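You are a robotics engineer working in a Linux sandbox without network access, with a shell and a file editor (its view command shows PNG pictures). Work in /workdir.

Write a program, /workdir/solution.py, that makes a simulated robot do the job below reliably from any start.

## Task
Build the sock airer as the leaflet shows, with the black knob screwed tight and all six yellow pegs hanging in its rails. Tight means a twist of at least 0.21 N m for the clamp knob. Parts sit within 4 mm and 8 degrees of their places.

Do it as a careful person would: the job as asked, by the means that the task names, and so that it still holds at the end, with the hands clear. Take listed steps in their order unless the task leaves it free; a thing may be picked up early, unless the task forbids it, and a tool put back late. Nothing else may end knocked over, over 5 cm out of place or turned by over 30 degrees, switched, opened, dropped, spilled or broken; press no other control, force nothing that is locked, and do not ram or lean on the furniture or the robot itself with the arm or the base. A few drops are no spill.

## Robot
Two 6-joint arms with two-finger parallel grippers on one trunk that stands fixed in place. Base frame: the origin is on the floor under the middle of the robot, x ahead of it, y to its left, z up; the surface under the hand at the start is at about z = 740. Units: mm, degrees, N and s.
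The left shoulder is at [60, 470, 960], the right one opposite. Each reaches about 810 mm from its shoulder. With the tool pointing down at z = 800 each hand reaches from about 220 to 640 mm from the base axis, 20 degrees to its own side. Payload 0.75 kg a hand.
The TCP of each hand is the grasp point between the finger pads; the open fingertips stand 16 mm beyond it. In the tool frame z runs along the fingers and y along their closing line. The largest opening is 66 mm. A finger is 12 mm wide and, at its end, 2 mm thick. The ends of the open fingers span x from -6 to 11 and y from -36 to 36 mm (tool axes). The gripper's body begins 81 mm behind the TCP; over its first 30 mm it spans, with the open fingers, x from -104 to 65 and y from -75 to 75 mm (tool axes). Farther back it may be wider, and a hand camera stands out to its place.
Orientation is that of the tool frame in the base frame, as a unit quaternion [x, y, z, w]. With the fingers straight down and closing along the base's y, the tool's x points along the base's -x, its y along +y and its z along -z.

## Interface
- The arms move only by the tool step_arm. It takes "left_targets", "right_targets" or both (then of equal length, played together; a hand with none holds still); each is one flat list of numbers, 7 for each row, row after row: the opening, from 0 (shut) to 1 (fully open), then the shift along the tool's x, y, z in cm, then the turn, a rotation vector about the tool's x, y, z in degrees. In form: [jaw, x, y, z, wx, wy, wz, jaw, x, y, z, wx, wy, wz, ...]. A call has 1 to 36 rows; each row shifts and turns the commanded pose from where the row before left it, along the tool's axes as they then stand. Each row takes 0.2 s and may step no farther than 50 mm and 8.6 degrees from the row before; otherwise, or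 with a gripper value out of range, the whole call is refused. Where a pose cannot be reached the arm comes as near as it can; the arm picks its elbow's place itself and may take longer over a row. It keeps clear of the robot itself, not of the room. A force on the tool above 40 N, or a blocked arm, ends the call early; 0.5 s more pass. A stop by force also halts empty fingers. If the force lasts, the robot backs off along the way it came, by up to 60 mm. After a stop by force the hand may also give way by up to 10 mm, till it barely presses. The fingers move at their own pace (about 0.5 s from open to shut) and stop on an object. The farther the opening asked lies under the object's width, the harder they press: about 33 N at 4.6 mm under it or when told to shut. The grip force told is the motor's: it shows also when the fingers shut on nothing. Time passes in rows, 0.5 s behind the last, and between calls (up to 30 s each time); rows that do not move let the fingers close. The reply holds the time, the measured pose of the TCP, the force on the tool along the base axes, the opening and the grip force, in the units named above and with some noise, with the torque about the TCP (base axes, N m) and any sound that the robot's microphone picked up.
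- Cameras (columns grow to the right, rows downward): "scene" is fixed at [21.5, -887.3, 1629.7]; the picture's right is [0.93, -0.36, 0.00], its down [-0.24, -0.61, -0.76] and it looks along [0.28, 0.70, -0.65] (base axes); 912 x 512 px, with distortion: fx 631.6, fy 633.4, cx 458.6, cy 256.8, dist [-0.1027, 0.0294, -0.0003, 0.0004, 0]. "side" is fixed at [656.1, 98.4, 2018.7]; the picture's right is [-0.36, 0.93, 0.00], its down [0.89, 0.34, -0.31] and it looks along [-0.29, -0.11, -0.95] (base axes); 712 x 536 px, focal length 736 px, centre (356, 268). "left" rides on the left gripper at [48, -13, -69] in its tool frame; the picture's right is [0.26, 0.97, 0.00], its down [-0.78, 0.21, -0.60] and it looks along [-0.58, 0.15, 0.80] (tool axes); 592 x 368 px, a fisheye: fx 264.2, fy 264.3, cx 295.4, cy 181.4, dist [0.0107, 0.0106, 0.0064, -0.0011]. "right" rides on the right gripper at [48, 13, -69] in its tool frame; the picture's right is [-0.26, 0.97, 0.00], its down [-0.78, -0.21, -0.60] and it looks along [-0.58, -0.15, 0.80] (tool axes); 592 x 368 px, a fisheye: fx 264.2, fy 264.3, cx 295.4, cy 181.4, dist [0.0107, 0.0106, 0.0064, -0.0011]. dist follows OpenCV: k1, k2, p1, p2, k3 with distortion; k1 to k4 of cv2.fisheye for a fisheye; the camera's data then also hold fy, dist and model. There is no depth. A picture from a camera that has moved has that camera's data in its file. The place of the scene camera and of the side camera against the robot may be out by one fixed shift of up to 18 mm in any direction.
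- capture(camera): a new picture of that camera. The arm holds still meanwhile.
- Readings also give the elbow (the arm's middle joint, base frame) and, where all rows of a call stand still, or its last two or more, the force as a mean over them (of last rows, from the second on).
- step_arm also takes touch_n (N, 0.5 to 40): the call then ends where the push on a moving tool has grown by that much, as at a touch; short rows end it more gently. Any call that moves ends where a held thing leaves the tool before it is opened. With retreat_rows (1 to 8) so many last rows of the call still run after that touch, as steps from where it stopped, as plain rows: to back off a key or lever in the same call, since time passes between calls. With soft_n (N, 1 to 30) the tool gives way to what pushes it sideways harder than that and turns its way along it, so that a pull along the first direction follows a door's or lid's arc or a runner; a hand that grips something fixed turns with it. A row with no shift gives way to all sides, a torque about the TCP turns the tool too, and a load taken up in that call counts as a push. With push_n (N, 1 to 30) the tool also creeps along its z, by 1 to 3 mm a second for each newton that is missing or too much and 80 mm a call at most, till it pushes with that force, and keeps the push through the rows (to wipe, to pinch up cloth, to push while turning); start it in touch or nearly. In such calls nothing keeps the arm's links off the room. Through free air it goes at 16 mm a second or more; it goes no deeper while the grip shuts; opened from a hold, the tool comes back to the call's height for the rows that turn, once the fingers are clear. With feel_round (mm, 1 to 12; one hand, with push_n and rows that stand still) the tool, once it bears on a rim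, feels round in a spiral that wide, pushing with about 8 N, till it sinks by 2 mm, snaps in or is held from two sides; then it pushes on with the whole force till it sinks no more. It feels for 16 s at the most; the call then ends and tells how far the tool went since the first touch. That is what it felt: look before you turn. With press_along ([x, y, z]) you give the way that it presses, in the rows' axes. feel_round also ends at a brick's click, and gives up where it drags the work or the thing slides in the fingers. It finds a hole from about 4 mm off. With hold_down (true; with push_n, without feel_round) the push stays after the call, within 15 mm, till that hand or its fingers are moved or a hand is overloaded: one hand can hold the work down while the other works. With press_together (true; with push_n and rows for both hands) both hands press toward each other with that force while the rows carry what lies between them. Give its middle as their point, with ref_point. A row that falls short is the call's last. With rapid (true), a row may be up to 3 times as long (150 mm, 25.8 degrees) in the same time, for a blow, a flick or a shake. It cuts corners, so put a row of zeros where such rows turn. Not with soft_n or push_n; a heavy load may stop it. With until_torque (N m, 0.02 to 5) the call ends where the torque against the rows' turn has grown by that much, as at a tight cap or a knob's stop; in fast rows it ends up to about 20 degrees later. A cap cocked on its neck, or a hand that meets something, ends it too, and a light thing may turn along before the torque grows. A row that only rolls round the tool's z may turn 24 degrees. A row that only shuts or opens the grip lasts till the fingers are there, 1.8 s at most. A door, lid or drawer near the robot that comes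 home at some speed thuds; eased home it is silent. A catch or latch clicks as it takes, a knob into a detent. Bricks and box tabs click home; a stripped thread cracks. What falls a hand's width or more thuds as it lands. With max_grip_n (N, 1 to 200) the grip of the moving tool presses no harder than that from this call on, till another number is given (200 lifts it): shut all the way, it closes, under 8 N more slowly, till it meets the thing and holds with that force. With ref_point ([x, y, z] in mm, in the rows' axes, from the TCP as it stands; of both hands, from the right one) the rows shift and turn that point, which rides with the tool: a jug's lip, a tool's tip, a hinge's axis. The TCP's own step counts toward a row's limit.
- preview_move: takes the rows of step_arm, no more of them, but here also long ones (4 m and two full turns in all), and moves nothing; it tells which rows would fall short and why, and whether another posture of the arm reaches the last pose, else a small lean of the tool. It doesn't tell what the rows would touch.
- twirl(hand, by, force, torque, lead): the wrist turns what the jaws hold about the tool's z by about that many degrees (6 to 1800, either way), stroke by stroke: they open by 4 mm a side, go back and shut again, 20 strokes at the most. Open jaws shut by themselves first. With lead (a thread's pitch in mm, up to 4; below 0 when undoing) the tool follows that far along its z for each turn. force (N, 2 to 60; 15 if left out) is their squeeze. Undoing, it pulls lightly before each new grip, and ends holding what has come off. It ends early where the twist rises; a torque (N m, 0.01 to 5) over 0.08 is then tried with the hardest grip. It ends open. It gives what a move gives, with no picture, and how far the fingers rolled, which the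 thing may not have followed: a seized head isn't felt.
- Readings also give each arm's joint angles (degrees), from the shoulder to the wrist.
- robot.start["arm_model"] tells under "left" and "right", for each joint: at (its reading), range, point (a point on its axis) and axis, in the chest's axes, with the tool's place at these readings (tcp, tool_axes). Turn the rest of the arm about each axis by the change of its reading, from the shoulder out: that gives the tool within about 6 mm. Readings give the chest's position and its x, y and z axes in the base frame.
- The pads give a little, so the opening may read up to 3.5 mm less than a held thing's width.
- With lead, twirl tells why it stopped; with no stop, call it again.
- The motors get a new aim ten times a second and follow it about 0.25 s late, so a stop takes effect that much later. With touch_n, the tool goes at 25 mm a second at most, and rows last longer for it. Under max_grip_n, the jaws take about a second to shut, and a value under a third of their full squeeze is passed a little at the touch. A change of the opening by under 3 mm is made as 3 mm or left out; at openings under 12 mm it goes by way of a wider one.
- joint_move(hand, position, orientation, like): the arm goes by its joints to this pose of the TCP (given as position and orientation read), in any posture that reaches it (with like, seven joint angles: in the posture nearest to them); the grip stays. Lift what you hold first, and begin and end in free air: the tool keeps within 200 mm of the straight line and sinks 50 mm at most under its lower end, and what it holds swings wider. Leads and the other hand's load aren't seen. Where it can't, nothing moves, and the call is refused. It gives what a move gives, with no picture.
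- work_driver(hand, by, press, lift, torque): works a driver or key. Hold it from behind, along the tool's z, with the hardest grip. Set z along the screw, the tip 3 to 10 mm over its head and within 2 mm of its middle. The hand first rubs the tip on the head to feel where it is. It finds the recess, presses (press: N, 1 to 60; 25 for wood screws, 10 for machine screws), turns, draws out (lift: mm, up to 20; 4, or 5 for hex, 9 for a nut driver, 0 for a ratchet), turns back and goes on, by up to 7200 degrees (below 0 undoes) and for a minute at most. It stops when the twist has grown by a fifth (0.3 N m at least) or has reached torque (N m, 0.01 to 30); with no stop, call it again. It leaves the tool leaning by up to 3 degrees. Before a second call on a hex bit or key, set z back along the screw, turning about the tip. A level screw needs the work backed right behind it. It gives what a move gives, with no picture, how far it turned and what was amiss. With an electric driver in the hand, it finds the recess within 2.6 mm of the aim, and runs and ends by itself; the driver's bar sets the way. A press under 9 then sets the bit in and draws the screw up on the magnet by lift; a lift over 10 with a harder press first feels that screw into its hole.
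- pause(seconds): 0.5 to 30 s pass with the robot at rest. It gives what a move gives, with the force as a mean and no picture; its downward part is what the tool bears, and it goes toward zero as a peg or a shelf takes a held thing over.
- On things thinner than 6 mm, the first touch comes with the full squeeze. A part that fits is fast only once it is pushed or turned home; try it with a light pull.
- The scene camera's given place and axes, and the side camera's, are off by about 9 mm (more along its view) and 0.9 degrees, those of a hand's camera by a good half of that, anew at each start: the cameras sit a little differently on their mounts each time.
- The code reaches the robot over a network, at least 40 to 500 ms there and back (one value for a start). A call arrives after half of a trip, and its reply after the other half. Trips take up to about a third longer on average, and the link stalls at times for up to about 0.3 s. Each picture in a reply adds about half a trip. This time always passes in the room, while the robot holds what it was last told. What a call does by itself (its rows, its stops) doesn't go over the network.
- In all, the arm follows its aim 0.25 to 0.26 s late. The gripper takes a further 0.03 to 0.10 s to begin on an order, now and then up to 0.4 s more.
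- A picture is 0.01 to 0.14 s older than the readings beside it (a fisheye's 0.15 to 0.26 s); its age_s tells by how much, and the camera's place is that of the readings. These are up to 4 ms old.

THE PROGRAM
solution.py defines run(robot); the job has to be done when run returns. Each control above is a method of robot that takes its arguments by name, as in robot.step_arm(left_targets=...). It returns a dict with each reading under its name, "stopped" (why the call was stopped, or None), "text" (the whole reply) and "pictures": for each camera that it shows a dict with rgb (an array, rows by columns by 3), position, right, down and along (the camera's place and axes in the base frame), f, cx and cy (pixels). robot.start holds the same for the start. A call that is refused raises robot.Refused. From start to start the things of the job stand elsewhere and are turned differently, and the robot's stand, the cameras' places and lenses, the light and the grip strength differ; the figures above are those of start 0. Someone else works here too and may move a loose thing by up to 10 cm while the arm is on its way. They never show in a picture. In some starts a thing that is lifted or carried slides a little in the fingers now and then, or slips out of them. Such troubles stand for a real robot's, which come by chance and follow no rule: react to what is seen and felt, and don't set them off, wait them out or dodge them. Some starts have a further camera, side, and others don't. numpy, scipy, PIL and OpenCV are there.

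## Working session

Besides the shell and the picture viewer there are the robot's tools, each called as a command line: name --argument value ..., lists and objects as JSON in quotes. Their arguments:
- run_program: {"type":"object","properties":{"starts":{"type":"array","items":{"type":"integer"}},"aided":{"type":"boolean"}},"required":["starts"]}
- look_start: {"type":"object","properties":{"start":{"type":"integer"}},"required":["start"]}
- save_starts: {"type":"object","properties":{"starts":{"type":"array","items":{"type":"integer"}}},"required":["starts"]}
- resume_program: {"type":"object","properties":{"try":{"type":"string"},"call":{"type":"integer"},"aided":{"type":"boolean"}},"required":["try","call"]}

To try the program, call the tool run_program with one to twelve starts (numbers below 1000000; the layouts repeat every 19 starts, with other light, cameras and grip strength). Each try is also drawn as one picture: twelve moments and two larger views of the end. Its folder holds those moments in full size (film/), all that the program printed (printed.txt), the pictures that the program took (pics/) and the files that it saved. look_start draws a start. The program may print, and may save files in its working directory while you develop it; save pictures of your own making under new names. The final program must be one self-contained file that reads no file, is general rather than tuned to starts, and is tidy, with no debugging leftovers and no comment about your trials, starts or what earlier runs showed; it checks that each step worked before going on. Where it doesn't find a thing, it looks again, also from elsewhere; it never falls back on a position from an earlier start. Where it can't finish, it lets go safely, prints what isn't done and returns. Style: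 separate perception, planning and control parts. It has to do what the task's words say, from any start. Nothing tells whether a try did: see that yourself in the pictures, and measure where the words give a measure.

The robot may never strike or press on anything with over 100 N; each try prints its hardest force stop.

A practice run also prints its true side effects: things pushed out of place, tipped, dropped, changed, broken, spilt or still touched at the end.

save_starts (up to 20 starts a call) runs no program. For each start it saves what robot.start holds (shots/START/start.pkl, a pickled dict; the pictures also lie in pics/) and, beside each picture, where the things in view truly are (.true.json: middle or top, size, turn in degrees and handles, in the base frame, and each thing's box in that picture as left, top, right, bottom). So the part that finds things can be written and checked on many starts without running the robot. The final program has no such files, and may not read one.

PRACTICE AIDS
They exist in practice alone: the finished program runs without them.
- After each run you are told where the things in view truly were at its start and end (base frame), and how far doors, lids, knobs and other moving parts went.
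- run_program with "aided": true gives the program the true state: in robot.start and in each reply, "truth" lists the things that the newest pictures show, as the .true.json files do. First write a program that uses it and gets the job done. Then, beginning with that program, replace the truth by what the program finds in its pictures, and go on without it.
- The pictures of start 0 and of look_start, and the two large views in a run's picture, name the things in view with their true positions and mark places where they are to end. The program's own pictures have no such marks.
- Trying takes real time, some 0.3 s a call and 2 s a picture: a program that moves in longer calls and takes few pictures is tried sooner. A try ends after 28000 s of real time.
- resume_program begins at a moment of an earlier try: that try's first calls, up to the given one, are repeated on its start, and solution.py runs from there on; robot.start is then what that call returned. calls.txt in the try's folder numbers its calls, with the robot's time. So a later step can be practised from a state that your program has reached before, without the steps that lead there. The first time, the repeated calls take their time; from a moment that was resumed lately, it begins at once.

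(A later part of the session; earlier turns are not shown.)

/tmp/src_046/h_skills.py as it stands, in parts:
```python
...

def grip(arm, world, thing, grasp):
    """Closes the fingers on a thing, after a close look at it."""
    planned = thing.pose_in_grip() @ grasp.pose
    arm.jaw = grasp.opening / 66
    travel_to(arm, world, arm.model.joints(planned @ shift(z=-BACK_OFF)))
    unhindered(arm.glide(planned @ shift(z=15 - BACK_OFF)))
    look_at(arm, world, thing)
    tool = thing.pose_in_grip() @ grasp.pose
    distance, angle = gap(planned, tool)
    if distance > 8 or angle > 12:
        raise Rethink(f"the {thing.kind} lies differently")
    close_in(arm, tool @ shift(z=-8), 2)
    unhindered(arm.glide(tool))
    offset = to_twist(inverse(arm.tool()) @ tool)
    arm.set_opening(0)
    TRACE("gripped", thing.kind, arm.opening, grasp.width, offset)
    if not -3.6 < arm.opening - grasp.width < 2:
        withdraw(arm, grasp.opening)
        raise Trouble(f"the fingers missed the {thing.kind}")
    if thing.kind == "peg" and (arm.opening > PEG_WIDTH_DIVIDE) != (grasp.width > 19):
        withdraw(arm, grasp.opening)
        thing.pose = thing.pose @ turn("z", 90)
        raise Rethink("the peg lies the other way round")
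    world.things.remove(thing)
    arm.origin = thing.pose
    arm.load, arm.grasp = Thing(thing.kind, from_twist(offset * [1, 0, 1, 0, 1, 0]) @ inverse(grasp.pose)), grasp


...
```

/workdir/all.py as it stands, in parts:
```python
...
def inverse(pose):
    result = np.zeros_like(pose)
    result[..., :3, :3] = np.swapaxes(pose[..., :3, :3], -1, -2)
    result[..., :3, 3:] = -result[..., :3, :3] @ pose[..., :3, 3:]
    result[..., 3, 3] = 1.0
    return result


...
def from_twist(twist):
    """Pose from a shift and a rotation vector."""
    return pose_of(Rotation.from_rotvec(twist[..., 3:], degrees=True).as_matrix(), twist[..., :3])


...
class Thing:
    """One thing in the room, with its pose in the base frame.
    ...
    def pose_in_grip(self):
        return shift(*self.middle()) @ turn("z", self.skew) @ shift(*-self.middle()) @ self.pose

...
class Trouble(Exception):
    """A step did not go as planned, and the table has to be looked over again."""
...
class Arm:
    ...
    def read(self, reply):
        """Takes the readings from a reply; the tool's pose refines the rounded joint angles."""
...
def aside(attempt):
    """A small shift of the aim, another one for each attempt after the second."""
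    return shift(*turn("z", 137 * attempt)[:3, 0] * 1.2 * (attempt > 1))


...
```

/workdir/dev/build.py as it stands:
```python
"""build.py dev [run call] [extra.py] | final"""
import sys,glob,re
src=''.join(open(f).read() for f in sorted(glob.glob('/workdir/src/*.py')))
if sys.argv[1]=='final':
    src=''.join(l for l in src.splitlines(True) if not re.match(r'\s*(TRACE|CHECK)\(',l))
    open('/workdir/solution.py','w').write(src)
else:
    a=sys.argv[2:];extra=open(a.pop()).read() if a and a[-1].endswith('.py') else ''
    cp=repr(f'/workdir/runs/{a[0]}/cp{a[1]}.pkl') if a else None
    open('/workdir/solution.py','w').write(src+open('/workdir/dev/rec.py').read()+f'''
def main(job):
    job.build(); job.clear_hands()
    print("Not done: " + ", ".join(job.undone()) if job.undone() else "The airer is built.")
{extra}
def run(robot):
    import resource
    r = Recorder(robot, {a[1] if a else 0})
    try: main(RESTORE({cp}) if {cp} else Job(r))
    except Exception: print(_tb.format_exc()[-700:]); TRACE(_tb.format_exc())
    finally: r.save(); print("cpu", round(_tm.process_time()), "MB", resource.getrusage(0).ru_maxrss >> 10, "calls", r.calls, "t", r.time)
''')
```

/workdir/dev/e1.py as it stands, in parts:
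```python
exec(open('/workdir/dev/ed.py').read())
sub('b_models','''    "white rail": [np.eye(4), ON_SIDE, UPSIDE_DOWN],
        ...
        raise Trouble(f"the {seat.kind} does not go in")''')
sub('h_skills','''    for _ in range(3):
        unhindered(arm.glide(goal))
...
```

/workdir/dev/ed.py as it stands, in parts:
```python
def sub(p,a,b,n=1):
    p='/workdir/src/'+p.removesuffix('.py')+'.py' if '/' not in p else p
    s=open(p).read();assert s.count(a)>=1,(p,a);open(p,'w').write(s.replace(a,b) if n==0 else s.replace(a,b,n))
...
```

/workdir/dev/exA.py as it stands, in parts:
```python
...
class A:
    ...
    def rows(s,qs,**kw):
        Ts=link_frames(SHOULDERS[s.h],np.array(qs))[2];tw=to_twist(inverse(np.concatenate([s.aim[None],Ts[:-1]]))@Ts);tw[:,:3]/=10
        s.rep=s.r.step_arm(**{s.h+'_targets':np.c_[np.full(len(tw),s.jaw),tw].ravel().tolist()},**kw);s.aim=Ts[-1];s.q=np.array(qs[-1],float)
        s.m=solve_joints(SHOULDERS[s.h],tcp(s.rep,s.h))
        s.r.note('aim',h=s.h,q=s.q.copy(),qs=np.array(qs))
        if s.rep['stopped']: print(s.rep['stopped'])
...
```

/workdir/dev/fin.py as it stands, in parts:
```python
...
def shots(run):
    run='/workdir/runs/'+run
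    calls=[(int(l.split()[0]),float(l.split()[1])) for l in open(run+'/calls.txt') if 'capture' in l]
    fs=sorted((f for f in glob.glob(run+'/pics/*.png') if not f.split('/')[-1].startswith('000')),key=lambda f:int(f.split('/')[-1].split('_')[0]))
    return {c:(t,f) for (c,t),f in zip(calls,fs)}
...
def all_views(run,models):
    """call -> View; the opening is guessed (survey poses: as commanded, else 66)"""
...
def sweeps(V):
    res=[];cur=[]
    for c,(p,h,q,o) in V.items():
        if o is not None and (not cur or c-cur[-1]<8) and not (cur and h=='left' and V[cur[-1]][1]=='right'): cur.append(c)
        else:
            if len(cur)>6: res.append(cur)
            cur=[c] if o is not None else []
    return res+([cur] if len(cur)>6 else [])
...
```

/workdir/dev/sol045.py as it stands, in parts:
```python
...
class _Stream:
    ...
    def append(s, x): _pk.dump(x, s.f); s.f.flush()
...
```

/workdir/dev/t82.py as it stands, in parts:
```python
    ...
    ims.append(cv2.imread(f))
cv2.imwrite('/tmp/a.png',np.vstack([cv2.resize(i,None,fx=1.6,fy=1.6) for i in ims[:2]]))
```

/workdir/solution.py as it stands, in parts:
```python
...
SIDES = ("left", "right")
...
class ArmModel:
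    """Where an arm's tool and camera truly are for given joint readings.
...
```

```bash
cd /workdir; export OMP_NUM_THREADS=1; cat > /tmp/p3.py <<'EOF'
exec(open('dev/ed.py').read())
sub('h_skills', '''def grip(arm, world, thing, grasp):
    """Closes the fingers on a thing, after a close look at it."""
''', '''def count_as_held(arm, world, thing, grasp, pose):
    world.things.remove(thing)
    arm.origin, arm.load, arm.grasp = thing.pose, Thing(thing.kind, pose), grasp


def grip(arm, world, thing, grasp):
    """Closes the fingers on a thing, after a close look at it."""
''')
sub('h_skills', '''    if not -3.6 < arm.opening - grasp.width < 2:
''', '''    held, excess = from_twist(offset * [1, 0, 1, 0, 1, 0]) @ inverse(grasp.pose), arm.opening - grasp.width
    if thing.skew and 0.5 < excess < 12:  # Such a hold will do only for putting it aside.
        count_as_held(arm, world, thing, grasp, held @ inverse(thing.pose_in_grip()) @ thing.pose)
        raise Trouble(f"the {thing.kind} has not turned square in the fingers")
    if not -3.6 < excess < 2:
''')
sub('h_skills', '''    world.things.remove(thing)
    arm.origin = thing.pose
    arm.load, arm.grasp = Thing(thing.kind, from_twist(offset * [1, 0, 1, 0, 1, 0]) @ inverse(grasp.pose)), grasp
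''', '''    count_as_held(arm, world, thing, grasp, held)
''')
EOF
python /tmp/p3.py; grep -n "def count_as_held" -A38 src/h_skills.py; grep -n "class Body" -A40 src/e_planning.py; python dev/build.py dev
```

```text
77:def count_as_held(arm, world, thing, grasp, pose):
78-    world.things.remove(thing)
79-    arm.origin, arm.load, arm.grasp = thing.pose, Thing(thing.kind, pose), grasp
80-
81-
82-def grip(arm, world, thing, grasp):
83-    """Closes the fingers on a thing, after a close look at it."""
84-    planned = thing.pose_in_grip() @ grasp.pose
85-    arm.jaw = grasp.opening / 66
86-    travel_to(arm, world, arm.model.joints(planned @ shift(z=-BACK_OFF)))
87-    unhindered(arm.glide(planned @ shift(z=15 - BACK_OFF)))
88-    look_at(arm, world, thing)
89-    tool = thing.pose_in_grip() @ grasp.pose
90-    distance, angle = gap(planned, tool)
91-    if distance > 8 or angle > 12:
92-        raise Rethink(f"the {thing.kind} lies differently")
93-    close_in(arm, tool @ shift(z=-8), 2)
94-    unhindered(arm.glide(tool))
95-    offset = to_twist(inverse(arm.tool()) @ tool)
96-    arm.set_opening(0)
97-    TRACE("gripped", thing.kind, arm.opening, grasp.width, offset)
98-    held, excess = from_twist(offset * [1, 0, 1, 0, 1, 0]) @ inverse(grasp.pose), arm.opening - grasp.width
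99-    if thing.skew and 0.5 < excess < 12:  # Such a hold will do only for putting it aside.
100-        count_as_held(arm, world, thing, grasp, held @ inverse(thing.pose_in_grip()) @ thing.pose)
101-        raise Trouble(f"the {thing.kind} has not turned square in the fingers")
102-    if not -3.6 < excess < 2:
103-        withdraw(arm, grasp.opening)
104-        raise Trouble(f"the fingers missed the {thing.kind}")
105-    if thing.kind == "peg" and (arm.opening > PEG_WIDTH_DIVIDE) != (grasp.width > 19):
106-        withdraw(arm, grasp.opening)
107-        thing.pose = thing.pose @ turn("z", 90)
108-        raise Rethink("the peg lies the other way round")
109-    count_as_held(arm, world, thing, grasp, held)
110-
111-
112-def pick(arm, world, thing, grasp):
113-    grip(arm, world, thing, grasp)
114-    unhindered(arm.glide(shift(z=rise_of(thing)) @ arm.tool(), learn=False))
115-
87:class Body:
88-    """Spheres that cover an arm's forearm, its gripper and the thing that it holds."""
89-
90-    def __init__(self, model, opening, load=None):
91-        self.model = model
92-        self.centres, self.radii = gripper_spheres(model.side, round(opening))
93-        if load is not None:
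94-            points = carry(load.pose, load.shape.edges[::2, 0])
95-            self.centres = np.concatenate([self.centres, points])
96-            self.radii = np.append(self.radii, np.full(len(points), 2.0))
97-
98-    def spheres(self, joints):
99-        elbow, _, tool = self.model.frames(np.nan_to_num(joints))
100-        forearm = carry(elbow, np.outer(np.linspace(60, FOREARM, 7), X))
101-        return np.concatenate([carry(tool, self.centres), forearm], -2), np.append(self.radii, np.full(7, 42.0))
102-
103-    def clearance(self, obstacles, joints):
104-        return obstacles.clearance(*self.spheres(joints))
105-
106-
107-def travel(a, b):
108-    """Roughly how far the gripper moves between two sets of joint angles."""
109-    return length((b - a) * TRAVEL_PER_DEGREE)
110-
111-
112-def plan_path(body, obstacles, start, goal):
113-    """Joint angles at the corners of a clear path, or None. Near its ends it may be tighter."""
114-    ends = np.array([start, goal])
115-    end_room = body.clearance(obstacles, ends)
116-    end_spheres = body.spheres(ends)[0][:, :-7:10]
117-
118-    def are_clear(joints, room):
119-        centres, radii = body.spheres(joints)
120-        away = length(centres[:, None, :-7:10] - end_spheres).mean(-1)
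121-        needed = np.minimum((end_room - 1.5 + away * room / 60).min(-1), room - 0.5)
122-        return obstacles.clearance(centres, radii) >= needed
123-
124-    @functools.cache
125-    def is_joined(a, b, room):
126-        steps = np.linspace(nodes[a], nodes[b], int(travel(nodes[a], nodes[b]) / 9) + 2)
127-        return are_clear(steps[2::5], room).all() and are_clear(steps, room).all()
```

run_program --starts '[157]'

```text
start 157: the program ran to its end; ended at 1476 s after 678 calls; force stops 0; side effects: none; picture: runs/048_start157/film.png
truly, at the start (base frame, mm): airer base middle [484.0, 68.0, 765.0], turned -86.0 degrees; airer post middle [496.0, -212.0, 847.0], turned -79.0 degrees; square hub middle [510.0, -87.0, 746.0], turned -51.0 degrees; white rail middle [402.0, 287.0, 749.0], turned 158.0 degrees; red rail middle [459.0, 186.0, 749.0], turned 1.0 degrees; sock peg middle [380.0, -307.0, 773.0], turned 68.0 degrees; sock peg middle [289.0, 66.0, 773.0], turned -58.0 degrees; sock peg middle [301.0, 7.0, 773.0], turned -23.0 degrees; sock peg middle [675.0, -187.0, 773.0], turned 0.0 degrees; sock peg middle [438.0, -120.0, 773.0], turned -117.0 degrees; sock peg middle [410.0, -41.0, 773.0], turned -25.0 degrees; round clamp disc middle [359.0, 106.0, 745.0], turned 98.0 degrees; clamp knob middle [355.0, 24.0, 751.0], turned 84.0 degrees; peg block middle [355.0, -145.0, 758.0], turned -90.0 degrees; post block middle [496.0, -212.0, 760.0], turned -79.0 degrees; roller cover middle [410.0, -365.0, 793.0], turned 90.0 degrees
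truly, at the end (base frame, mm): airer base middle [320.0, 46.0, 765.0], turned -129.0 degrees; airer post middle [320.0, 46.0, 857.0], turned -128.0 degrees; square hub middle [320.0, 45.0, 912.0], turned -40.0 degrees; white rail middle [320.0, 46.0, 927.0], turned -131.0 degrees; red rail middle [320.0, 46.0, 927.0], turned 139.0 degrees; sock peg middle [279.0, -1.0, 919.0], turned -131.0 degrees; sock peg middle [393.0, 130.0, 919.0], turned 49.0 degrees; sock peg middle [360.0, 92.0, 919.0], turned -132.0 degrees; sock peg middle [384.0, -10.0, 919.0], turned 137.0 degrees; sock peg middle [246.0, -38.0, 919.0], turned -131.0 degrees; sock peg middle [256.0, 102.0, 919.0], turned 139.0 degrees; round clamp disc middle [320.0, 46.0, 941.0], turned 94.0 degrees; clamp knob middle [320.0, 46.0, 957.0], turned 119.0 degrees; spool middle [380.0, -460.0, 781.0], turned 90.0 degrees; roller cover middle [410.0, -365.0, 793.0], turned 90.0 degrees; roller handle middle [490.0, -450.0, 831.0], turned -90.0 degrees
truly, parts that move: light switch rocker turns from -7 (shut) to 7 (open) degrees: 7 at the start, 7 to 7 on the way, 7 at the end
Trouble: the base is not where it was
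Planning anew: the peg cannot be gripped squarely
Trouble: the peg has not turned square in the fingers
The airer is built.
cpu 132 MB 557 calls 678 t 1476.3
```

```bash
cd /workdir; export OMP_NUM_THREADS=1; python dev/build.py final; r=$(ls runs | tail -1); echo $r; grep -A45 "squarely" runs/$r/trace.txt | cut -c1-170 | head -70
```

```text
048_start157
 564 1199.7  107 RETHINK the peg cannot be gripped squarely 
 564 1199.7  107 direct peg 11 [ 671.69 -191.63] inf left 
 564 1199.7  109 relay for peg 11 [ 671.69 -191.63] 21.59 right [492.   0.] 
 567 1208.0  109 look at peg 0.73 [-0.79 -1.31  0.47 -0.09  0.31 -1.  ]  [v107]
 572 1215.3  109 gripped peg 20.90 18 [-0.22 -0.22  0.5   0.12 -0.07 -0.21] 
 572 1215.3  109 TROUBLE the peg has not turned square in the fingers Trouble ['step', 'add_part', 'relay', 'pick', 'grip'] 
 572 1215.3  109 checkpoint 572 
 574 1217.2  109 load peg 0.69 [-0.01 -0.2  -1.4   0.46 -0.62 -0.29] 
 577 1226.5  109 load peg 0.73 [-0.26 -0.14  0.37  0.51 -0.1   0.66] 
 577 1226.5  109 over place  [v108]
 580 1230.8  109 down [-0.15 -0.18  1.07  0.09  0.16  0.29] 
 584 1235.4  109 look at peg 0.72 [-0.4  -0.71  0.06 -0.04 -0.03 -1.85]  [v109]
 620 1322.6  112 in seat 6 0.40 0.61 0.74 
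 620 1322.6  112 in seat 6 0.40 0.61 0.74 
 620 1322.6  112 in seat 7 0.84 0.66 0.68 
 620 1322.6  113 in seat 7 0.84 0.66 0.68 
 620 1322.6  113 in seat 8 0.62 0.70 0.66 
 620 1322.6  114 in seat 8 0.62 0.70 0.66 
 620 1322.6  114 in seat 9 0.19 0.65 0.99 
 620 1322.6  114 in seat 9 0.19 0.65 0.99 
 620 1322.6  115 in seat 10 -0.10 0.63 0.99 
 620 1322.6  115 in seat 10 -0.10 0.63 0.99 
 620 1322.6  115 in seat 11 1.04 0.27 0.29 
 620 1322.6  116 in seat 11 7.34 0.30 0.18 
 620 1322.6  116 in seat 12 1.28 0.80 0.67 
 620 1322.6  117 in seat 12 1.28 0.80 0.67 
 620 1322.6  117 still there [('peg block', np.float64(0.77)), ('post block', np.float64(0.86)), ('cover', np.float64(0.64)), ('peg', np.float64(0.73))] 
 620 1322.6  119 stock [0, 1, 2, 3, 4, 5, 6, 7, 8, 9, 10, 12] [] [('peg', [328.0, -283.0, 772.0], 68, 1.0)] 
 620 1322.6  119 checkpoint 620 
 620 1322.6  119 direct peg 11 [ 327.95 -283.48] 21.01 right 
 620 1322.6  121 relay for peg 11 [ 327.95 -283.48] 20.27 right [492.   6.] 
 623 1342.5  121 look at peg 0.56 [ 2.16 -3.   -0.24 -0.01 -0.13  2.67]  [v110]
 626 1347.2  121 gripped peg 19.00 20 [-1.53  0.06  0.85 -0.1  -0.3  -0.  ] 
 629 1360.5  122 look past [0 0 0] 3.86 
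 630 1360.5  122 load peg 0.67 [-1.56 -0.36  0.06  0.88  0.34 -0.19] 
 630 1360.5  122 watch 873.68 0.77 [-0.92 -0.09 -1.08] [ 48.85  48.81  49.15  47.75 137.76]  [v111]
 632 1368.1  122 load peg 0.72 [-0.36  0.03  0.43  0.37 -0.08  0.09] 
 632 1368.1  122 hole 0.78 [-1.92  1.61  7.4   6.94  6.5  -0.1 ]  [v112]
 632 1368.1  122 hover [ 0.03 -0.34  0.45 -0.06 -0.51 -0.07] 
 633 1369.2  122 tap (-2.0, 0) [-1.17 -1.05 -1.65] -0.19 -1.69 
 634 1370.2  122 tap (-2.0, 0) [-0.88 -1.23 -8.73] -0.25 -0.95 
 636 1378.8  122 upright [ -0.22   1.25 -10.03   0.28   0.34  -0.36] -1.89 
 637 1379.9  122 upright [ -0.08   0.09 -16.22   0.07   0.12  -0.2 ] 1.64 
 637 1379.9  122 RESULT peg 11 0 True right [55. 38. 48.  1. 85. 10.] 
 638 1383.9  122 lowered [-0.06  0.66  1.66  0.26 -0.07 -0.13] [ 9.5 13.5  2.1] 
 642 1388.3  122 watch 831.18 0.76 [-0.82  0.32  0.97] [ 49.77  49.77  50.53  48.58 138.74]  [v113]
```

```bash
cd /workdir; export OMP_NUM_THREADS=1; grep -B8 -A6 "base is not where" runs/048_start157/trace.txt | cut -c1-200; python dev/lint.py; cp -r src /tmp/src_049; cp solution.py /tmp/solution_049_final.py
```

```text
  90  225.7   48 gripped disc 47.30 49.50 [ 0.72  0.55  0.42  0.05 -0.1  -0.22] 
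  94  239.2   48 load disc 0.70 [-0.95 -0.02 -0.06  0.08 -1.13 -0.02] 
  94  239.2   48 over place  [v011]
  97  243.8   48 down [-2.28  1.97  2.19  0.63  0.62  0.31] 
 101  248.6   49 look at disc 0.62 [-1.96  1.19  0.55 -0.1  -0.01  0.  ]  [v012]
 101  248.6   49 checkpoint 101 
 101  248.6   49 slide 5.35 left 
 105  259.4   49 look at base 0.22 [ -3.27   1.28   0.11  -0.01  -0.01 -12.16]  [v013]
 105  259.4   49 TROUBLE the base is not where it was Trouble ['step', 'place_base', 'slide', 'slide_base', 'grip', 'look_at'] 
 105  259.4   49 checkpoint 105 
 141  347.4   52 still there [('base', np.float64(0.14)), ('hub', np.float64(0.85)), ('red rail', np.float64(0.8)), ('white rail', np.float64(0.77)), ('peg block', np.float64(0.77)), ('post block', np
 141  347.4   55 candidates base [([453.0, 33.0], 1.95, 0.66), ([444.0, 27.0], 1.29, 0.28), ([444.0, 47.0], 1.13, 0.19), ([463.0, 45.0], 1.09, 0.23)] 
 141  347.4   59 hole -1 [] 
 141  347.4   59 hole 1 [ 0.04  0.16  0.1  -0.04] 
 141  347.4   64 hole -1 [] 
unused top: ['run']
UNDEFINED top part
UNDEFINED top x
UNDEFINED top k
long []
```

run_program --starts '[161,162,163,164,165,166,167,168,169,170]'

```text
start 161: the program ran to its end; ended at 1253 s after 608 calls; force stops 0; side effects: none; picture: runs/049_start161/film.png
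truly, at the start (base frame, mm): airer base middle [433.0, 49.0, 765.0], turned -99.0 degrees; airer post middle [475.0, -223.0, 847.0], turned -83.0 degrees; square hub middle [484.0, -81.0, 746.0], turned -74.0 degrees; white rail middle [360.0, 294.0, 749.0], turned -35.0 degrees; red rail middle [363.0, 159.0, 749.0], turned 1.0 degrees; sock peg middle [355.0, -286.0, 773.0], turned -166.0 degrees; sock peg middle [569.0, -288.0, 773.0], turned 167.0 degrees; sock peg middle [317.0, 116.0, 773.0], turned 173.0 degrees; sock peg middle [397.0, -186.0, 773.0], turned 36.0 degrees; sock peg middle [370.0, -248.0, 773.0], turned 12.0 degrees; sock peg middle [417.0, -141.0, 773.0], turned 169.0 degrees; round clamp disc middle [304.0, -27.0, 745.0], turned -175.0 degrees; clamp knob middle [393.0, -85.0, 751.0], turned 119.0 degrees; peg block middle [305.0, -145.0, 758.0], turned -90.0 degrees; post block middle [475.0, -223.0, 760.0], turned -83.0 degrees; roller cover middle [360.0, -365.0, 793.0], turned 90.0 degrees
truly, at the end (base frame, mm): airer base middle [273.0, 16.0, 765.0], turned -106.0 degrees; airer post middle [273.0, 16.0, 857.0], turned -106.0 degrees; square hub middle [273.0, 16.0, 912.0], turned -18.0 degrees; white rail middle [273.0, 16.0, 927.0], turned 162.0 degrees; red rail middle [273.0, 16.0, 927.0], turned 72.0 degrees; sock peg middle [166.0, 50.0, 919.0], turned -18.0 degrees; sock peg middle [380.0, -19.0, 919.0], turned 161.0 degrees; sock peg middle [300.0, 96.0, 919.0], turned 72.0 degrees; sock peg middle [246.0, -65.0, 919.0], turned 72.0 degrees; sock peg middle [213.0, 34.0, 919.0], turned 162.0 degrees; sock peg middle [331.0, -4.0, 919.0], turned 162.0 degrees; round clamp disc middle [273.0, 16.0, 941.0], turned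 -16.0 degrees; clamp knob middle [273.0, 16.0, 957.0], turned 5.0 degrees; spool middle [330.0, -460.0, 781.0], turned 90.0 degrees; roller handle middle [440.0, -450.0, 831.0], turned -90.0 degrees; roller cover middle [360.0, -365.0, 793.0], turned 90.0 degrees
truly, parts that move: light switch rocker turns from -7 (shut) to 7 (open) degrees: 7 at the start, 7 to 7 on the way, 7 at the end
The airer is built.

start 162: the program ran to its end; ended at 1524 s after 654 calls; force stops 0; side effects: none; picture: runs/049_start162/film.png
truly, at the start (base frame, mm): airer base middle [508.0, -52.0, 765.0], turned -171.0 degrees; airer post middle [555.0, -277.0, 847.0], turned -88.0 degrees; square hub middle [542.0, -373.0, 746.0], turned -123.0 degrees; white rail middle [533.0, 197.0, 749.0], turned 166.0 degrees; red rail middle [474.0, 96.0, 749.0], turned -3.0 degrees; sock peg middle [506.0, -184.0, 773.0], turned 21.0 degrees; sock peg middle [482.0, -184.0, 748.0], turned 149.0 degrees; sock peg middle [360.0, -386.0, 773.0], turned 10.0 degrees; sock peg middle [409.0, -363.0, 773.0], turned 26.0 degrees; sock peg middle [617.0, -199.0, 773.0], turned 110.0 degrees; sock peg middle [623.0, -335.0, 773.0], turned 51.0 degrees; round clamp disc middle [353.0, -19.0, 745.0], turned -178.0 degrees; clamp knob middle [375.0, -113.0, 751.0], turned 148.0 degrees; peg block middle [405.0, -245.0, 758.0], turned -90.0 degrees; post block middle [555.0, -277.0, 760.0], turned -88.0 degrees; roller cover middle [460.0, -465.0, 793.0], turned 90.0 degrees
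truly, at the end (base frame, mm): airer base middle [371.0, -86.0, 765.0], turned 161.0 degrees; airer post middle [371.0, -86.0, 857.0], turned -19.0 degrees; square hub middle [371.0, -87.0, 912.0], turned -112.0 degrees; white rail middle [371.0, -87.0, 927.0], turned 158.0 degrees; red rail middle [371.0, -87.0, 927.0], turned -112.0 degrees; sock peg middle [339.0, -166.0, 919.0], turned -111.0 degrees; sock peg middle [475.0, -128.0, 919.0], turned 157.0 degrees; sock peg middle [267.0, -46.0, 919.0], turned 158.0 degrees; sock peg middle [313.0, -64.0, 919.0], turned 158.0 degrees; sock peg middle [428.0, -109.0, 919.0], turned 159.0 degrees; sock peg middle [403.0, -8.0, 919.0], turned 68.0 degrees; round clamp disc middle [371.0, -87.0, 941.0], turned -81.0 degrees; clamp knob middle [371.0, -86.0, 957.0], turned 163.0 degrees; roller cover middle [460.0, -465.0, 793.0], turned 90.0 degrees; spool middle [430.0, -560.0, 781.0], turned 90.0 degrees; roller handle middle [540.0, -550.0, 831.0], turned -90.0 degrees
truly, parts that move: light switch rocker turns from -7 (shut) to 7 (open) degrees: 7 at the start, 7 to 7 on the way, 7 at the end; door lever turns from 0 (shut) to 40 (open) degrees: -0 at the start, -0 to -0 on the way, -0 at the end
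Trouble: the white rail is not where it was
The airer is built.

start 163: the program ran to its end; ended at 1522 s after 745 calls; force stops 0; side effects: none; picture: runs/049_start163/film.png
truly, at the start (base frame, mm): airer base middle [450.0, 113.0, 765.0], turned -96.0 degrees; airer post middle [499.0, -129.0, 847.0], turned -96.0 degrees; square hub middle [504.0, -27.0, 746.0], turned -4.0 degrees; white rail middle [417.0, 310.0, 749.0], turned -15.0 degrees; red rail middle [435.0, 226.0, 749.0], turned 2.0 degrees; sock peg middle [488.0, -208.0, 773.0], turned -53.0 degrees; sock peg middle [428.0, -23.0, 773.0], turned 51.0 degrees; sock peg middle [585.0, -255.0, 773.0], turned -114.0 degrees; sock peg middle [294.0, 20.0, 773.0], turned 150.0 degrees; sock peg middle [584.0, -162.0, 773.0], turned 101.0 degrees; sock peg middle [279.0, -134.0, 773.0], turned 111.0 degrees; round clamp disc middle [309.0, 84.0, 745.0], turned 90.0 degrees; clamp knob middle [476.0, -262.0, 751.0], turned -50.0 degrees; roller cover middle [410.0, -315.0, 793.0], turned 90.0 degrees; peg block middle [355.0, -95.0, 758.0], turned -90.0 degrees; post block middle [499.0, -129.0, 760.0], turned -96.0 degrees
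truly, at the end (base frame, mm): airer base middle [321.0, 64.0, 765.0], turned -125.0 degrees; airer post middle [321.0, 64.0, 857.0], turned -35.0 degrees; square hub middle [321.0, 64.0, 912.0], turned -38.0 degrees; white rail middle [321.0, 64.0, 927.0], turned 52.0 degrees; red rail middle [321.0, 64.0, 927.0], turned 142.0 degrees; sock peg middle [251.0, -24.0, 919.0], turned -128.0 degrees; sock peg middle [254.0, 116.0, 919.0], turned -38.0 degrees; sock peg middle [282.0, 15.0, 919.0], turned -128.0 degrees; sock peg middle [390.0, 152.0, 919.0], turned -128.0 degrees; sock peg middle [387.0, 11.0, 919.0], turned 142.0 degrees; sock peg middle [359.0, 113.0, 919.0], turned 52.0 degrees; round clamp disc middle [321.0, 64.0, 941.0], turned -93.0 degrees; clamp knob middle [321.0, 64.0, 957.0], turned 85.0 degrees; spool middle [380.0, -410.0, 781.0], turned 90.0 degrees; end cap middle [330.0, -500.0, 748.0], turned 90.0 degrees; roller handle middle [490.0, -400.0, 831.0], turned -90.0 degrees
truly, parts that move: light switch rocker turns from -7 (shut) to 7 (open) degrees: 7 at the start, 7 to 7 on the way, 7 at the end
Trouble: the peg does not go in
The airer is built.

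start 164: the program ran to its end; ended at 1170 s after 558 calls; force stops 0; side effects: none; picture: runs/049_start164/film.png
truly, at the start (base frame, mm): airer base middle [475.0, 20.0, 765.0], turned 3.0 degrees; airer post middle [464.0, -225.0, 847.0], turned -86.0 degrees; square hub middle [495.0, -95.0, 746.0], turned -86.0 degrees; white rail middle [412.0, 237.0, 749.0], turned 7.0 degrees; red rail middle [440.0, 180.0, 749.0], turned 1.0 degrees; sock peg middle [357.0, 54.0, 773.0], turned -136.0 degrees; sock peg middle [436.0, -87.0, 773.0], turned -159.0 degrees; sock peg middle [665.0, -257.0, 773.0], turned -78.0 degrees; sock peg middle [517.0, 124.0, 773.0], turned -113.0 degrees; sock peg middle [477.0, -332.0, 773.0], turned -155.0 degrees; sock peg middle [555.0, -85.0, 773.0], turned -173.0 degrees; round clamp disc middle [368.0, 333.0, 745.0], turned -145.0 degrees; clamp knob middle [303.0, 96.0, 751.0], turned -79.0 degrees; peg block middle [355.0, -145.0, 758.0], turned -90.0 degrees; leaflet middle [684.0, 21.0, 873.0], turned -91.0 degrees; post block middle [464.0, -225.0, 760.0], turned -86.0 degrees
truly, at the end (base frame, mm): airer base middle [319.0, 43.0, 765.0], turned -34.0 degrees; airer post middle [319.0, 42.0, 857.0], turned -124.0 degrees; square hub middle [319.0, 43.0, 912.0], turned -36.0 degrees; white rail middle [319.0, 42.0, 927.0], turned -127.0 degrees; red rail middle [319.0, 42.0, 927.0], turned 144.0 degrees; sock peg middle [386.0, 132.0, 919.0], turned 53.0 degrees; sock peg middle [252.0, -47.0, 919.0], turned -127.0 degrees; sock peg middle [251.0, 94.0, 919.0], turned 143.0 degrees; sock peg middle [356.0, 92.0, 919.0], turned -127.0 degrees; sock peg middle [388.0, -9.0, 919.0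], turned 143.0 degrees; sock peg middle [282.0, -7.0, 919.0], turned -127.0 degrees; round clamp disc middle [320.0, 42.0, 941.0], turned -92.0 degrees; clamp knob middle [320.0, 42.0, 957.0], turned 107.0 degrees; spool middle [380.0, -460.0, 781.0], turned 90.0 degrees; roller cover middle [410.0, -365.0, 793.0], turned 90.0 degrees; roller handle middle [490.0, -450.0, 831.0], turned -90.0 degrees
truly, parts that move: light switch rocker turns from -7 (shut) to 7 (open) degrees: 7 at the start, 7 to 7 on the way, 7 at the end
The airer is built.

start 165: the program ran to its end; ended at 1194 s after 538 calls; force stops 0; side effects: none; picture: runs/049_start165/film.png
truly, at the start (base frame, mm): airer base middle [471.0, -1.0, 765.0], turned -6.0 degrees; airer post middle [509.0, -287.0, 847.0], turned -86.0 degrees; square hub middle [491.0, -147.0, 746.0], turned 7.0 degrees; white rail middle [469.0, 274.0, 749.0], turned 171.0 degrees; red rail middle [448.0, 122.0, 749.0], turned -11.0 degrees; sock peg middle [281.0, -178.0, 773.0], turned 112.0 degrees; sock peg middle [348.0, 188.0, 773.0], turned -114.0 degrees; sock peg middle [548.0, -208.0, 773.0], turned -164.0 degrees; sock peg middle [474.0, -219.0, 773.0], turned 175.0 degrees; sock peg middle [424.0, -230.0, 773.0], turned 59.0 degrees; sock peg middle [590.0, -285.0, 773.0], turned 51.0 degrees; round clamp disc middle [326.0, 14.0, 745.0], turned -137.0 degrees; clamp knob middle [321.0, -53.0, 751.0], turned -93.0 degrees; peg block middle [338.0, -178.0, 758.0], turned -88.0 degrees; post block middle [509.0, -287.0, 760.0], turned -86.0 degrees; roller cover middle [410.0, -415.0, 793.0], turned 90.0 degrees
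truly, at the end (base frame, mm): airer base middle [326.0, 42.0, 765.0], turned -33.0 degrees; airer post middle [327.0, 42.0, 857.0], turned -123.0 degrees; square hub middle [327.0, 42.0, 912.0], turned -34.0 degrees; white rail middle [327.0, 42.0, 927.0], turned -124.0 degrees; red rail middle [327.0, 42.0, 927.0], turned 146.0 degrees; sock peg middle [263.0, -50.0, 920.0], turned -124.0 degrees; sock peg middle [256.0, 89.0, 919.0], turned -34.0 degrees; sock peg middle [291.0, -9.0, 919.0], turned -124.0 degrees; sock peg middle [390.0, 134.0, 918.0], turned -124.0 degrees; sock peg middle [397.0, -5.0, 919.0], turned 147.0 degrees; sock peg middle [362.0, 94.0, 919.0], turned 55.0 degrees; round clamp disc middle [327.0, 42.0, 941.0], turned -127.0 degrees; clamp knob middle [327.0, 42.0, 957.0], turned 86.0 degrees; roller cover middle [410.0, -415.0, 793.0], turned 90.0 degrees; spool middle [380.0, -510.0, 781.0], turned 90.0 degrees; roller handle middle [490.0, -500.0, 831.0], turned -90.0 degrees
The airer is built.

start 166: the program ran to its end; ended at 1307 s after 644 calls; force stops 0; side effects: none; picture: runs/049_start166/film.png
truly, at the start (base frame, mm): airer base middle [453.0, 125.0, 765.0], turned -91.0 degrees; airer post middle [470.0, -135.0, 847.0], turned -87.0 degrees; square hub middle [517.0, -26.0, 746.0], turned -111.0 degrees; white rail middle [434.0, 312.0, 749.0], turned 172.0 degrees; red rail middle [460.0, 425.0, 749.0], turned -34.0 degrees; sock peg middle [469.0, -208.0, 773.0], turned -51.0 degrees; sock peg middle [609.0, -95.0, 773.0], turned 14.0 degrees; sock peg middle [288.0, 94.0, 773.0], turned 100.0 degrees; sock peg middle [556.0, 80.0, 773.0], turned -47.0 degrees; sock peg middle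 [289.0, -40.0, 773.0], turned -14.0 degrees; sock peg middle [441.0, 9.0, 773.0], turned -21.0 degrees; round clamp disc middle [326.0, 213.0, 745.0], turned 80.0 degrees; clamp knob middle [494.0, 237.0, 751.0], turned -105.0 degrees; peg block middle [355.0, -45.0, 758.0], turned -90.0 degrees; post block middle [470.0, -135.0, 760.0], turned -87.0 degrees; roller cover middle [410.0, -265.0, 793.0], turned 90.0 degrees
truly, at the end (base frame, mm): airer base middle [404.0, 166.0, 765.0], turned -119.0 degrees; airer post middle [404.0, 166.0, 857.0], turned -119.0 degrees; square hub middle [404.0, 166.0, 912.0], turned 58.0 degrees; white rail middle [404.0, 166.0, 927.0], turned -122.0 degrees; red rail middle [404.0, 166.0, 927.0], turned -32.0 degrees; sock peg middle [477.0, 122.0, 919.0], turned 148.0 degrees; sock peg middle [344.0, 71.0, 919.0], turned 58.0 degrees; sock peg middle [437.0, 219.0, 919.0], turned -122.0 degrees; sock peg middle [464.0, 262.0, 919.0], turned 58.0 degrees; sock peg middle [372.0, 114.0, 919.0], turned -123.0 degrees; sock peg middle [332.0, 211.0, 919.0], turned -29.0 degrees; round clamp disc middle [404.0, 166.0, 941.0], turned -150.0 degrees; clamp knob middle [404.0, 166.0, 957.0], turned -52.0 degrees; end cap middle [330.0, -450.0, 748.0], turned 90.0 degrees; spool middle [380.0, -360.0, 781.0], turned 90.0 degrees; clothes brush middle [335.0, -660.0, 795.0], turned -10.0 degrees
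truly, parts that move: light switch rocker turns from -7 (shut) to 7 (open) degrees: 7 at the start, 7 to 7 on the way, 7 at the end
The airer is built.

start 167: the program ran to its end; ended at 1156 s after 551 calls; force stops 0; side effects: none; picture: runs/049_start167/film.png
truly, at the start (base frame, mm): airer base middle [496.0, -45.0, 765.0], turned -90.0 degrees; airer post middle [618.0, -320.0, 847.0], turned -79.0 degrees; square hub middle [520.0, -220.0, 746.0], turned 145.0 degrees; white rail middle [490.0, 150.0, 749.0], turned 1.0 degrees; red rail middle [539.0, 245.0, 749.0], turned 5.0 degrees; sock peg middle [377.0, -372.0, 773.0], turned 144.0 degrees; sock peg middle [372.0, -128.0, 773.0], turned 130.0 degrees; sock peg middle [603.0, -117.0, 773.0], turned 48.0 degrees; sock peg middle [562.0, -155.0, 773.0], turned 93.0 degrees; sock peg middle [495.0, -345.0, 773.0], turned -149.0 degrees; sock peg middle [453.0, -387.0, 773.0], turned -121.0 degrees; round clamp disc middle [573.0, 83.0, 745.0], turned -114.0 degrees; clamp knob middle [358.0, -33.0, 751.0], turned -61.0 degrees; peg block middle [405.0, -245.0, 758.0], turned -90.0 degrees; roller cover middle [460.0, -465.0, 793.0], turned 90.0 degrees; post block middle [618.0, -320.0, 760.0], turned -79.0 degrees
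truly, at the end (base frame, mm): airer base middle [361.0, -90.0, 765.0], turned -110.0 degrees; airer post middle [361.0, -90.0, 857.0], turned -109.0 degrees; square hub middle [361.0, -90.0, 912.0], turned 159.0 degrees; white rail middle [361.0, -90.0, 927.0], turned 159.0 degrees; red rail middle [361.0, -90.0, 927.0], turned 70.0 degrees; sock peg middle [418.0, -112.0, 919.0], turned -21.0 degrees; sock peg middle [303.0, -68.0, 919.0], turned -22.0 degrees; sock peg middle [466.0, -130.0, 919.0], turned -19.0 degrees; sock peg middle [390.0, -10.0, 919.0], turned 71.0 degrees; sock peg middle [257.0, -50.0, 919.0], turned -21.0 degrees; sock peg middle [331.0, -169.0, 919.0], turned -110.0 degrees; round clamp disc middle [361.0, -90.0, 941.0], turned -135.0 degrees; clamp knob middle [361.0, -90.0, 957.0], turned -43.0 degrees; roller cover middle [460.0, -465.0, 793.0], turned 90.0 degrees; spool middle [430.0, -560.0, 781.0], turned 90.0 degrees; roller handle middle [540.0, -550.0, 831.0], turned -90.0 degrees
truly, parts that move: door lever turns from 0 (shut) to 40 (open) degrees: -0 at the start, -0 to -0 on the way, -0 at the end
The airer is built.

start 168: the program ran to its end; ended at 1184 s after 496 calls; force stops 0; side effects: none; picture: runs/049_start168/film.png
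truly, at the start (base frame, mm): airer base middle [440.0, 13.0, 765.0], turned -92.0 degrees; airer post middle [494.0, -265.0, 847.0], turned -95.0 degrees; square hub middle [457.0, -147.0, 746.0], turned -6.0 degrees; white rail middle [418.0, 239.0, 749.0], turned -32.0 degrees; red rail middle [409.0, 117.0, 749.0], turned 0.0 degrees; sock peg middle [422.0, -303.0, 773.0], turned -86.0 degrees; sock peg middle [299.0, -193.0, 773.0], turned 67.0 degrees; sock peg middle [581.0, -287.0, 773.0], turned 75.0 degrees; sock peg middle [428.0, -260.0, 773.0], turned -72.0 degrees; sock peg middle [368.0, -340.0, 773.0], turned -174.0 degrees; sock peg middle [287.0, -62.0, 773.0], turned -105.0 degrees; round clamp disc middle [316.0, -1.0, 745.0], turned -67.0 degrees; clamp knob middle [550.0, 7.0, 751.0], turned -23.0 degrees; peg block middle [355.0, -195.0, 758.0], turned -90.0 degrees; post block middle [494.0, -265.0, 760.0], turned -95.0 degrees; roller cover middle [410.0, -415.0, 793.0], turned 90.0 degrees
truly, at the end (base frame, mm): airer base middle [324.0, -57.0, 765.0], turned -107.0 degrees; airer post middle [324.0, -57.0, 857.0], turned -17.0 degrees; square hub middle [324.0, -58.0, 912.0], turned 71.0 degrees; white rail middle [325.0, -57.0, 927.0], turned 159.0 degrees; red rail middle [325.0, -57.0, 927.0], turned -110.0 degrees; sock peg middle [220.0, -18.0, 919.0], turned 159.0 degrees; sock peg middle [382.0, -80.0, 919.0], turned 159.0 degrees; sock peg middle [354.0, 22.0, 919.0], turned 71.0 degrees; sock peg middle [267.0, -35.0, 919.0], turned -20.0 degrees; sock peg middle [296.0, -138.0, 919.0], turned -110.0 degrees; sock peg middle [430.0, -97.0, 919.0], turned 159.0 degrees; round clamp disc middle [325.0, -57.0, 941.0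], turned -143.0 degrees; clamp knob middle [324.0, -57.0, 957.0], turned 87.0 degrees; spool middle [380.0, -510.0, 781.0], turned 90.0 degrees; roller cover middle [410.0, -415.0, 793.0], turned 90.0 degrees; roller handle middle [490.0, -500.0, 831.0], turned -90.0 degrees
Trouble: the peg is not in its seat
The airer is built.

start 169: the program ran to its end; ended at 1102 s after 496 calls; force stops 0; side effects: none; picture: runs/049_start169/film.png
truly, at the start (base frame, mm): airer base middle [472.0, 13.0, 765.0], turned -87.0 degrees; airer post middle [502.0, -247.0, 847.0], turned -93.0 degrees; square hub middle [521.0, -143.0, 746.0], turned 52.0 degrees; white rail middle [413.0, 180.0, 749.0], turned 3.0 degrees; red rail middle [443.0, 115.0, 749.0], turned 0.0 degrees; sock peg middle [389.0, -329.0, 773.0], turned -64.0 degrees; sock peg middle [454.0, -111.0, 773.0], turned 62.0 degrees; sock peg middle [304.0, 94.0, 773.0], turned -53.0 degrees; sock peg middle [327.0, -310.0, 773.0], turned 73.0 degrees; sock peg middle [292.0, -85.0, 773.0], turned -116.0 degrees; sock peg middle [472.0, -367.0, 773.0], turned -1.0 degrees; round clamp disc middle [439.0, 276.0, 745.0], turned 80.0 degrees; clamp knob middle [324.0, 1.0, 751.0], turned -28.0 degrees; peg block middle [355.0, -195.0, 758.0], turned -90.0 degrees; post block middle [502.0, -247.0, 760.0], turned -93.0 degrees; roller cover middle [410.0, -415.0, 793.0], turned 90.0 degrees
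truly, at the end (base frame, mm): airer base middle [330.0, -37.0, 765.0], turned -107.0 degrees; airer post middle [330.0, -37.0, 857.0], turned -16.0 degrees; square hub middle [330.0, -37.0, 912.0], turned 72.0 degrees; white rail middle [330.0, -37.0, 927.0], turned -18.0 degrees; red rail middle [330.0, -37.0, 927.0], turned -107.0 degrees; sock peg middle [272.0, -18.0, 919.0], turned 162.0 degrees; sock peg middle [389.0, -56.0, 919.0], turned -18.0 degrees; sock peg middle [437.0, -71.0, 919.0], turned 163.0 degrees; sock peg middle [356.0, 44.0, 919.0], turned -107.0 degrees; sock peg middle [304.0, -118.0, 919.0], turned -107.0 degrees; sock peg middle [224.0, -2.0, 919.0], turned -18.0 degrees; round clamp disc middle [330.0, -37.0, 941.0], turned 137.0 degrees; clamp knob middle [330.0, -37.0, 957.0], turned 43.0 degrees; roller cover middle [410.0, -415.0, 793.0], turned 90.0 degrees; spool middle [380.0, -510.0, 781.0], turned 90.0 degrees; roller handle middle [490.0, -500.0, 831.0], turned -90.0 degrees
The airer is built.

start 170: the program ran to its end; ended at 1111 s after 497 calls; force stops 0; side effects: none; picture: runs/049_start170/film.png
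truly, at the start (base frame, mm): airer base middle [474.0, -18.0, 765.0], turned -75.0 degrees; airer post middle [502.0, -286.0, 847.0], turned -118.0 degrees; square hub middle [478.0, -175.0, 746.0], turned 3.0 degrees; white rail middle [459.0, 145.0, 749.0], turned -3.0 degrees; red rail middle [380.0, 237.0, 749.0], turned 25.0 degrees; sock peg middle [291.0, 103.0, 773.0], turned 167.0 degrees; sock peg middle [511.0, -403.0, 773.0], turned 2.0 degrees; sock peg middle [462.0, -408.0, 773.0], turned 179.0 degrees; sock peg middle [423.0, -248.0, 773.0], turned 8.0 degrees; sock peg middle [336.0, -146.0, 773.0], turned -9.0 degrees; sock peg middle [350.0, -380.0, 773.0], turned 83.0 degrees; round clamp disc middle [332.0, 6.0, 745.0], turned -29.0 degrees; clamp knob middle [329.0, -67.0, 751.0], turned 75.0 degrees; roller cover middle [410.0, -465.0, 793.0], turned 90.0 degrees; post block middle [502.0, -286.0, 760.0], turned -118.0 degrees; roller handle middle [490.0, -550.0, 831.0], turned -90.0 degrees
truly, at the end (base frame, mm): airer base middle [319.0, -58.0, 765.0], turned -35.0 degrees; airer post middle [319.0, -58.0, 857.0], turned -124.0 degrees; square hub middle [319.0, -58.0, 912.0], turned 54.0 degrees; white rail middle [318.0, -58.0, 927.0], turned -37.0 degrees; red rail middle [318.0, -58.0, 927.0], turned 53.0 degrees; sock peg middle [228.0, 10.0, 919.0], turned -37.0 degrees; sock peg middle [268.0, -125.0, 919.0], turned 53.0 degrees; sock peg middle [368.0, -95.0, 919.0], turned -34.0 degrees; sock peg middle [269.0, -20.0, 919.0], turned 142.0 degrees; sock peg middle [408.0, -124.0, 919.0], turned 143.0 degrees; sock peg middle [369.0, 11.0, 919.0], turned -126.0 degrees; round clamp disc middle [318.0, -57.0, 941.0],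 turned -22.0 degrees; clamp knob middle [319.0, -58.0, 957.0], turned -146.0 degrees; roller cover middle [410.0, -465.0, 793.0], turned 90.0 degrees; spool middle [380.0, -560.0, 781.0], turned 90.0 degrees; roller handle middle [490.0, -550.0, 831.0], turned -90.0 degrees
truly, parts that move: light switch rocker turns from -7 (shut) to 7 (open) degrees: 7 at the start, 7 to 7 on the way, 7 at the end; door lever turns from 0 (shut) to 40 (open) degrees: -0 at the start, -0 to -0 on the way, -0 at the end
The airer is built.
```

```bash
cd /workdir/dev; export OMP_NUM_THREADS=1; cat > t83.py <<'EOF'
from fin import *
m={h:ArmModel(h) for h in SIDES};rows=[]
for run in ('049_start168','049_start163','049_start162'):
    V=all_views(run,m);sw=sweeps(V);S=shots(run);print(run,[(s[0],s[-1]) for s in sw])
    first=sw[1][0];cs=[c for c in S if c<first]
    pick=cs[-3:] if run!='049_start163' else [cs[-6],cs[-4],cs[-1]]
    print(pick,[S[c][0] for c in pick])
    ims=[cv2.imread(S[c][1])[::-1,::-1].copy() for c in pick]
    for im,c in zip(ims,pick): cv2.putText(im,f'{run[-3:]} call {c}',(8,22),0,.7,(0,0,255),2)
    rows.append(np.hstack(ims))
cv2.imwrite('/tmp/a.png',np.vstack(rows))
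EOF
python t83.py; cd ..; cmp solution.py runs/049_start170/solution.py && echo same; grep -c . solution.py; grep -nE "#" solution.py | grep -v "# ====" | cut -c1-170
```

```text
049_start168 [(5, 36), (464, 495)]
[449, 451, 460] [1064.9, 1071.2, 1089.2]
049_start163 [(5, 36), (507, 539), (713, 744)]
[483, 492, 503] [951.6, 967.6, 986.4]
049_start162 [(5, 36), (215, 246), (622, 653)]
[202, 207, 211] [492.4, 501.8, 516.3]
same
2437
19:# Geometry and kinematics
178:# Models of the things
448:# How far above its seat a part first meets its counterpart.
486:# Perception: pictures, and fitting the things' edges to them
779:# Perception: colours, calibration, and finding the things on the table
914:        against = bare if shape.colour == "metal" else empty  # Metal mirrors the table in some views.
1201:# Perception: taking stock of the table, and close looks at single things
1378:    if support < SURE + 0.1 and highest and part.kind in ("hub", *PEG_HOLES):  # It may lie askew on the post's square.
1399:# Planning: room for the arm, and paths
1403:# For each round of the search for a path: the room to keep, and how widely new corners are scattered.
1573:# Perception: what is known of the table, and bringing it up to date
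1739:# Planning: grasps, moves, and the site to build on
1748:# For each kind: the points where the pads may go, the turns that bring y onto a closing direction, the widths there.
1761:# How far above its seat a part is brought.
1763:# The tilts of the tool for seating a part. The camera has to see the foot of one that goes into a hole, and the
1764:# knob from the side.
1815:        if thing.lowest() < TABLE_Z + 3:  # The fingers must not meet a neighbour as they close.
2048:# Control: one arm
2051:TAP = 0.65  # Degrees by which the shoulder leads when it presses lightly.
2237:# Control: taking things and putting them down
2241:PEG_WIDTH_DIVIDE = 18.05  # The opening reads less than this on the narrow side of a peg's head, more on the wide one.
2263:    if np.abs(arm.joints - joints).max() > 1.5:  # The robot has shifted the commanded pose of its own accord.
2328:    if thing.skew and 0.5 < excess < 12:  # Such a hold will do only for putting it aside.
2441:# Control: seating the parts and screwing the knob tight
2444:# How a part finds its hole: how much it leans, and how far inside the hole its lowest corner is aimed; the steps of
2445:# edging it on (how far past the hole's corner, with how much twist); how far it sinks once it is in; the depths at
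2446:# which it is then set upright, and the twists tried at each. The knob has the hole itself, so it leans the other way.
2559:        if is_blocked and kind == "knob":  # It sinks too little to be judged by its height alone.
2685:# The job
2688:# Joint angles of the left arm and openings with which its camera sees the whole table; the right arm mirrors them.
2703:        # The last three come of pictures that show too little to compute with.
```

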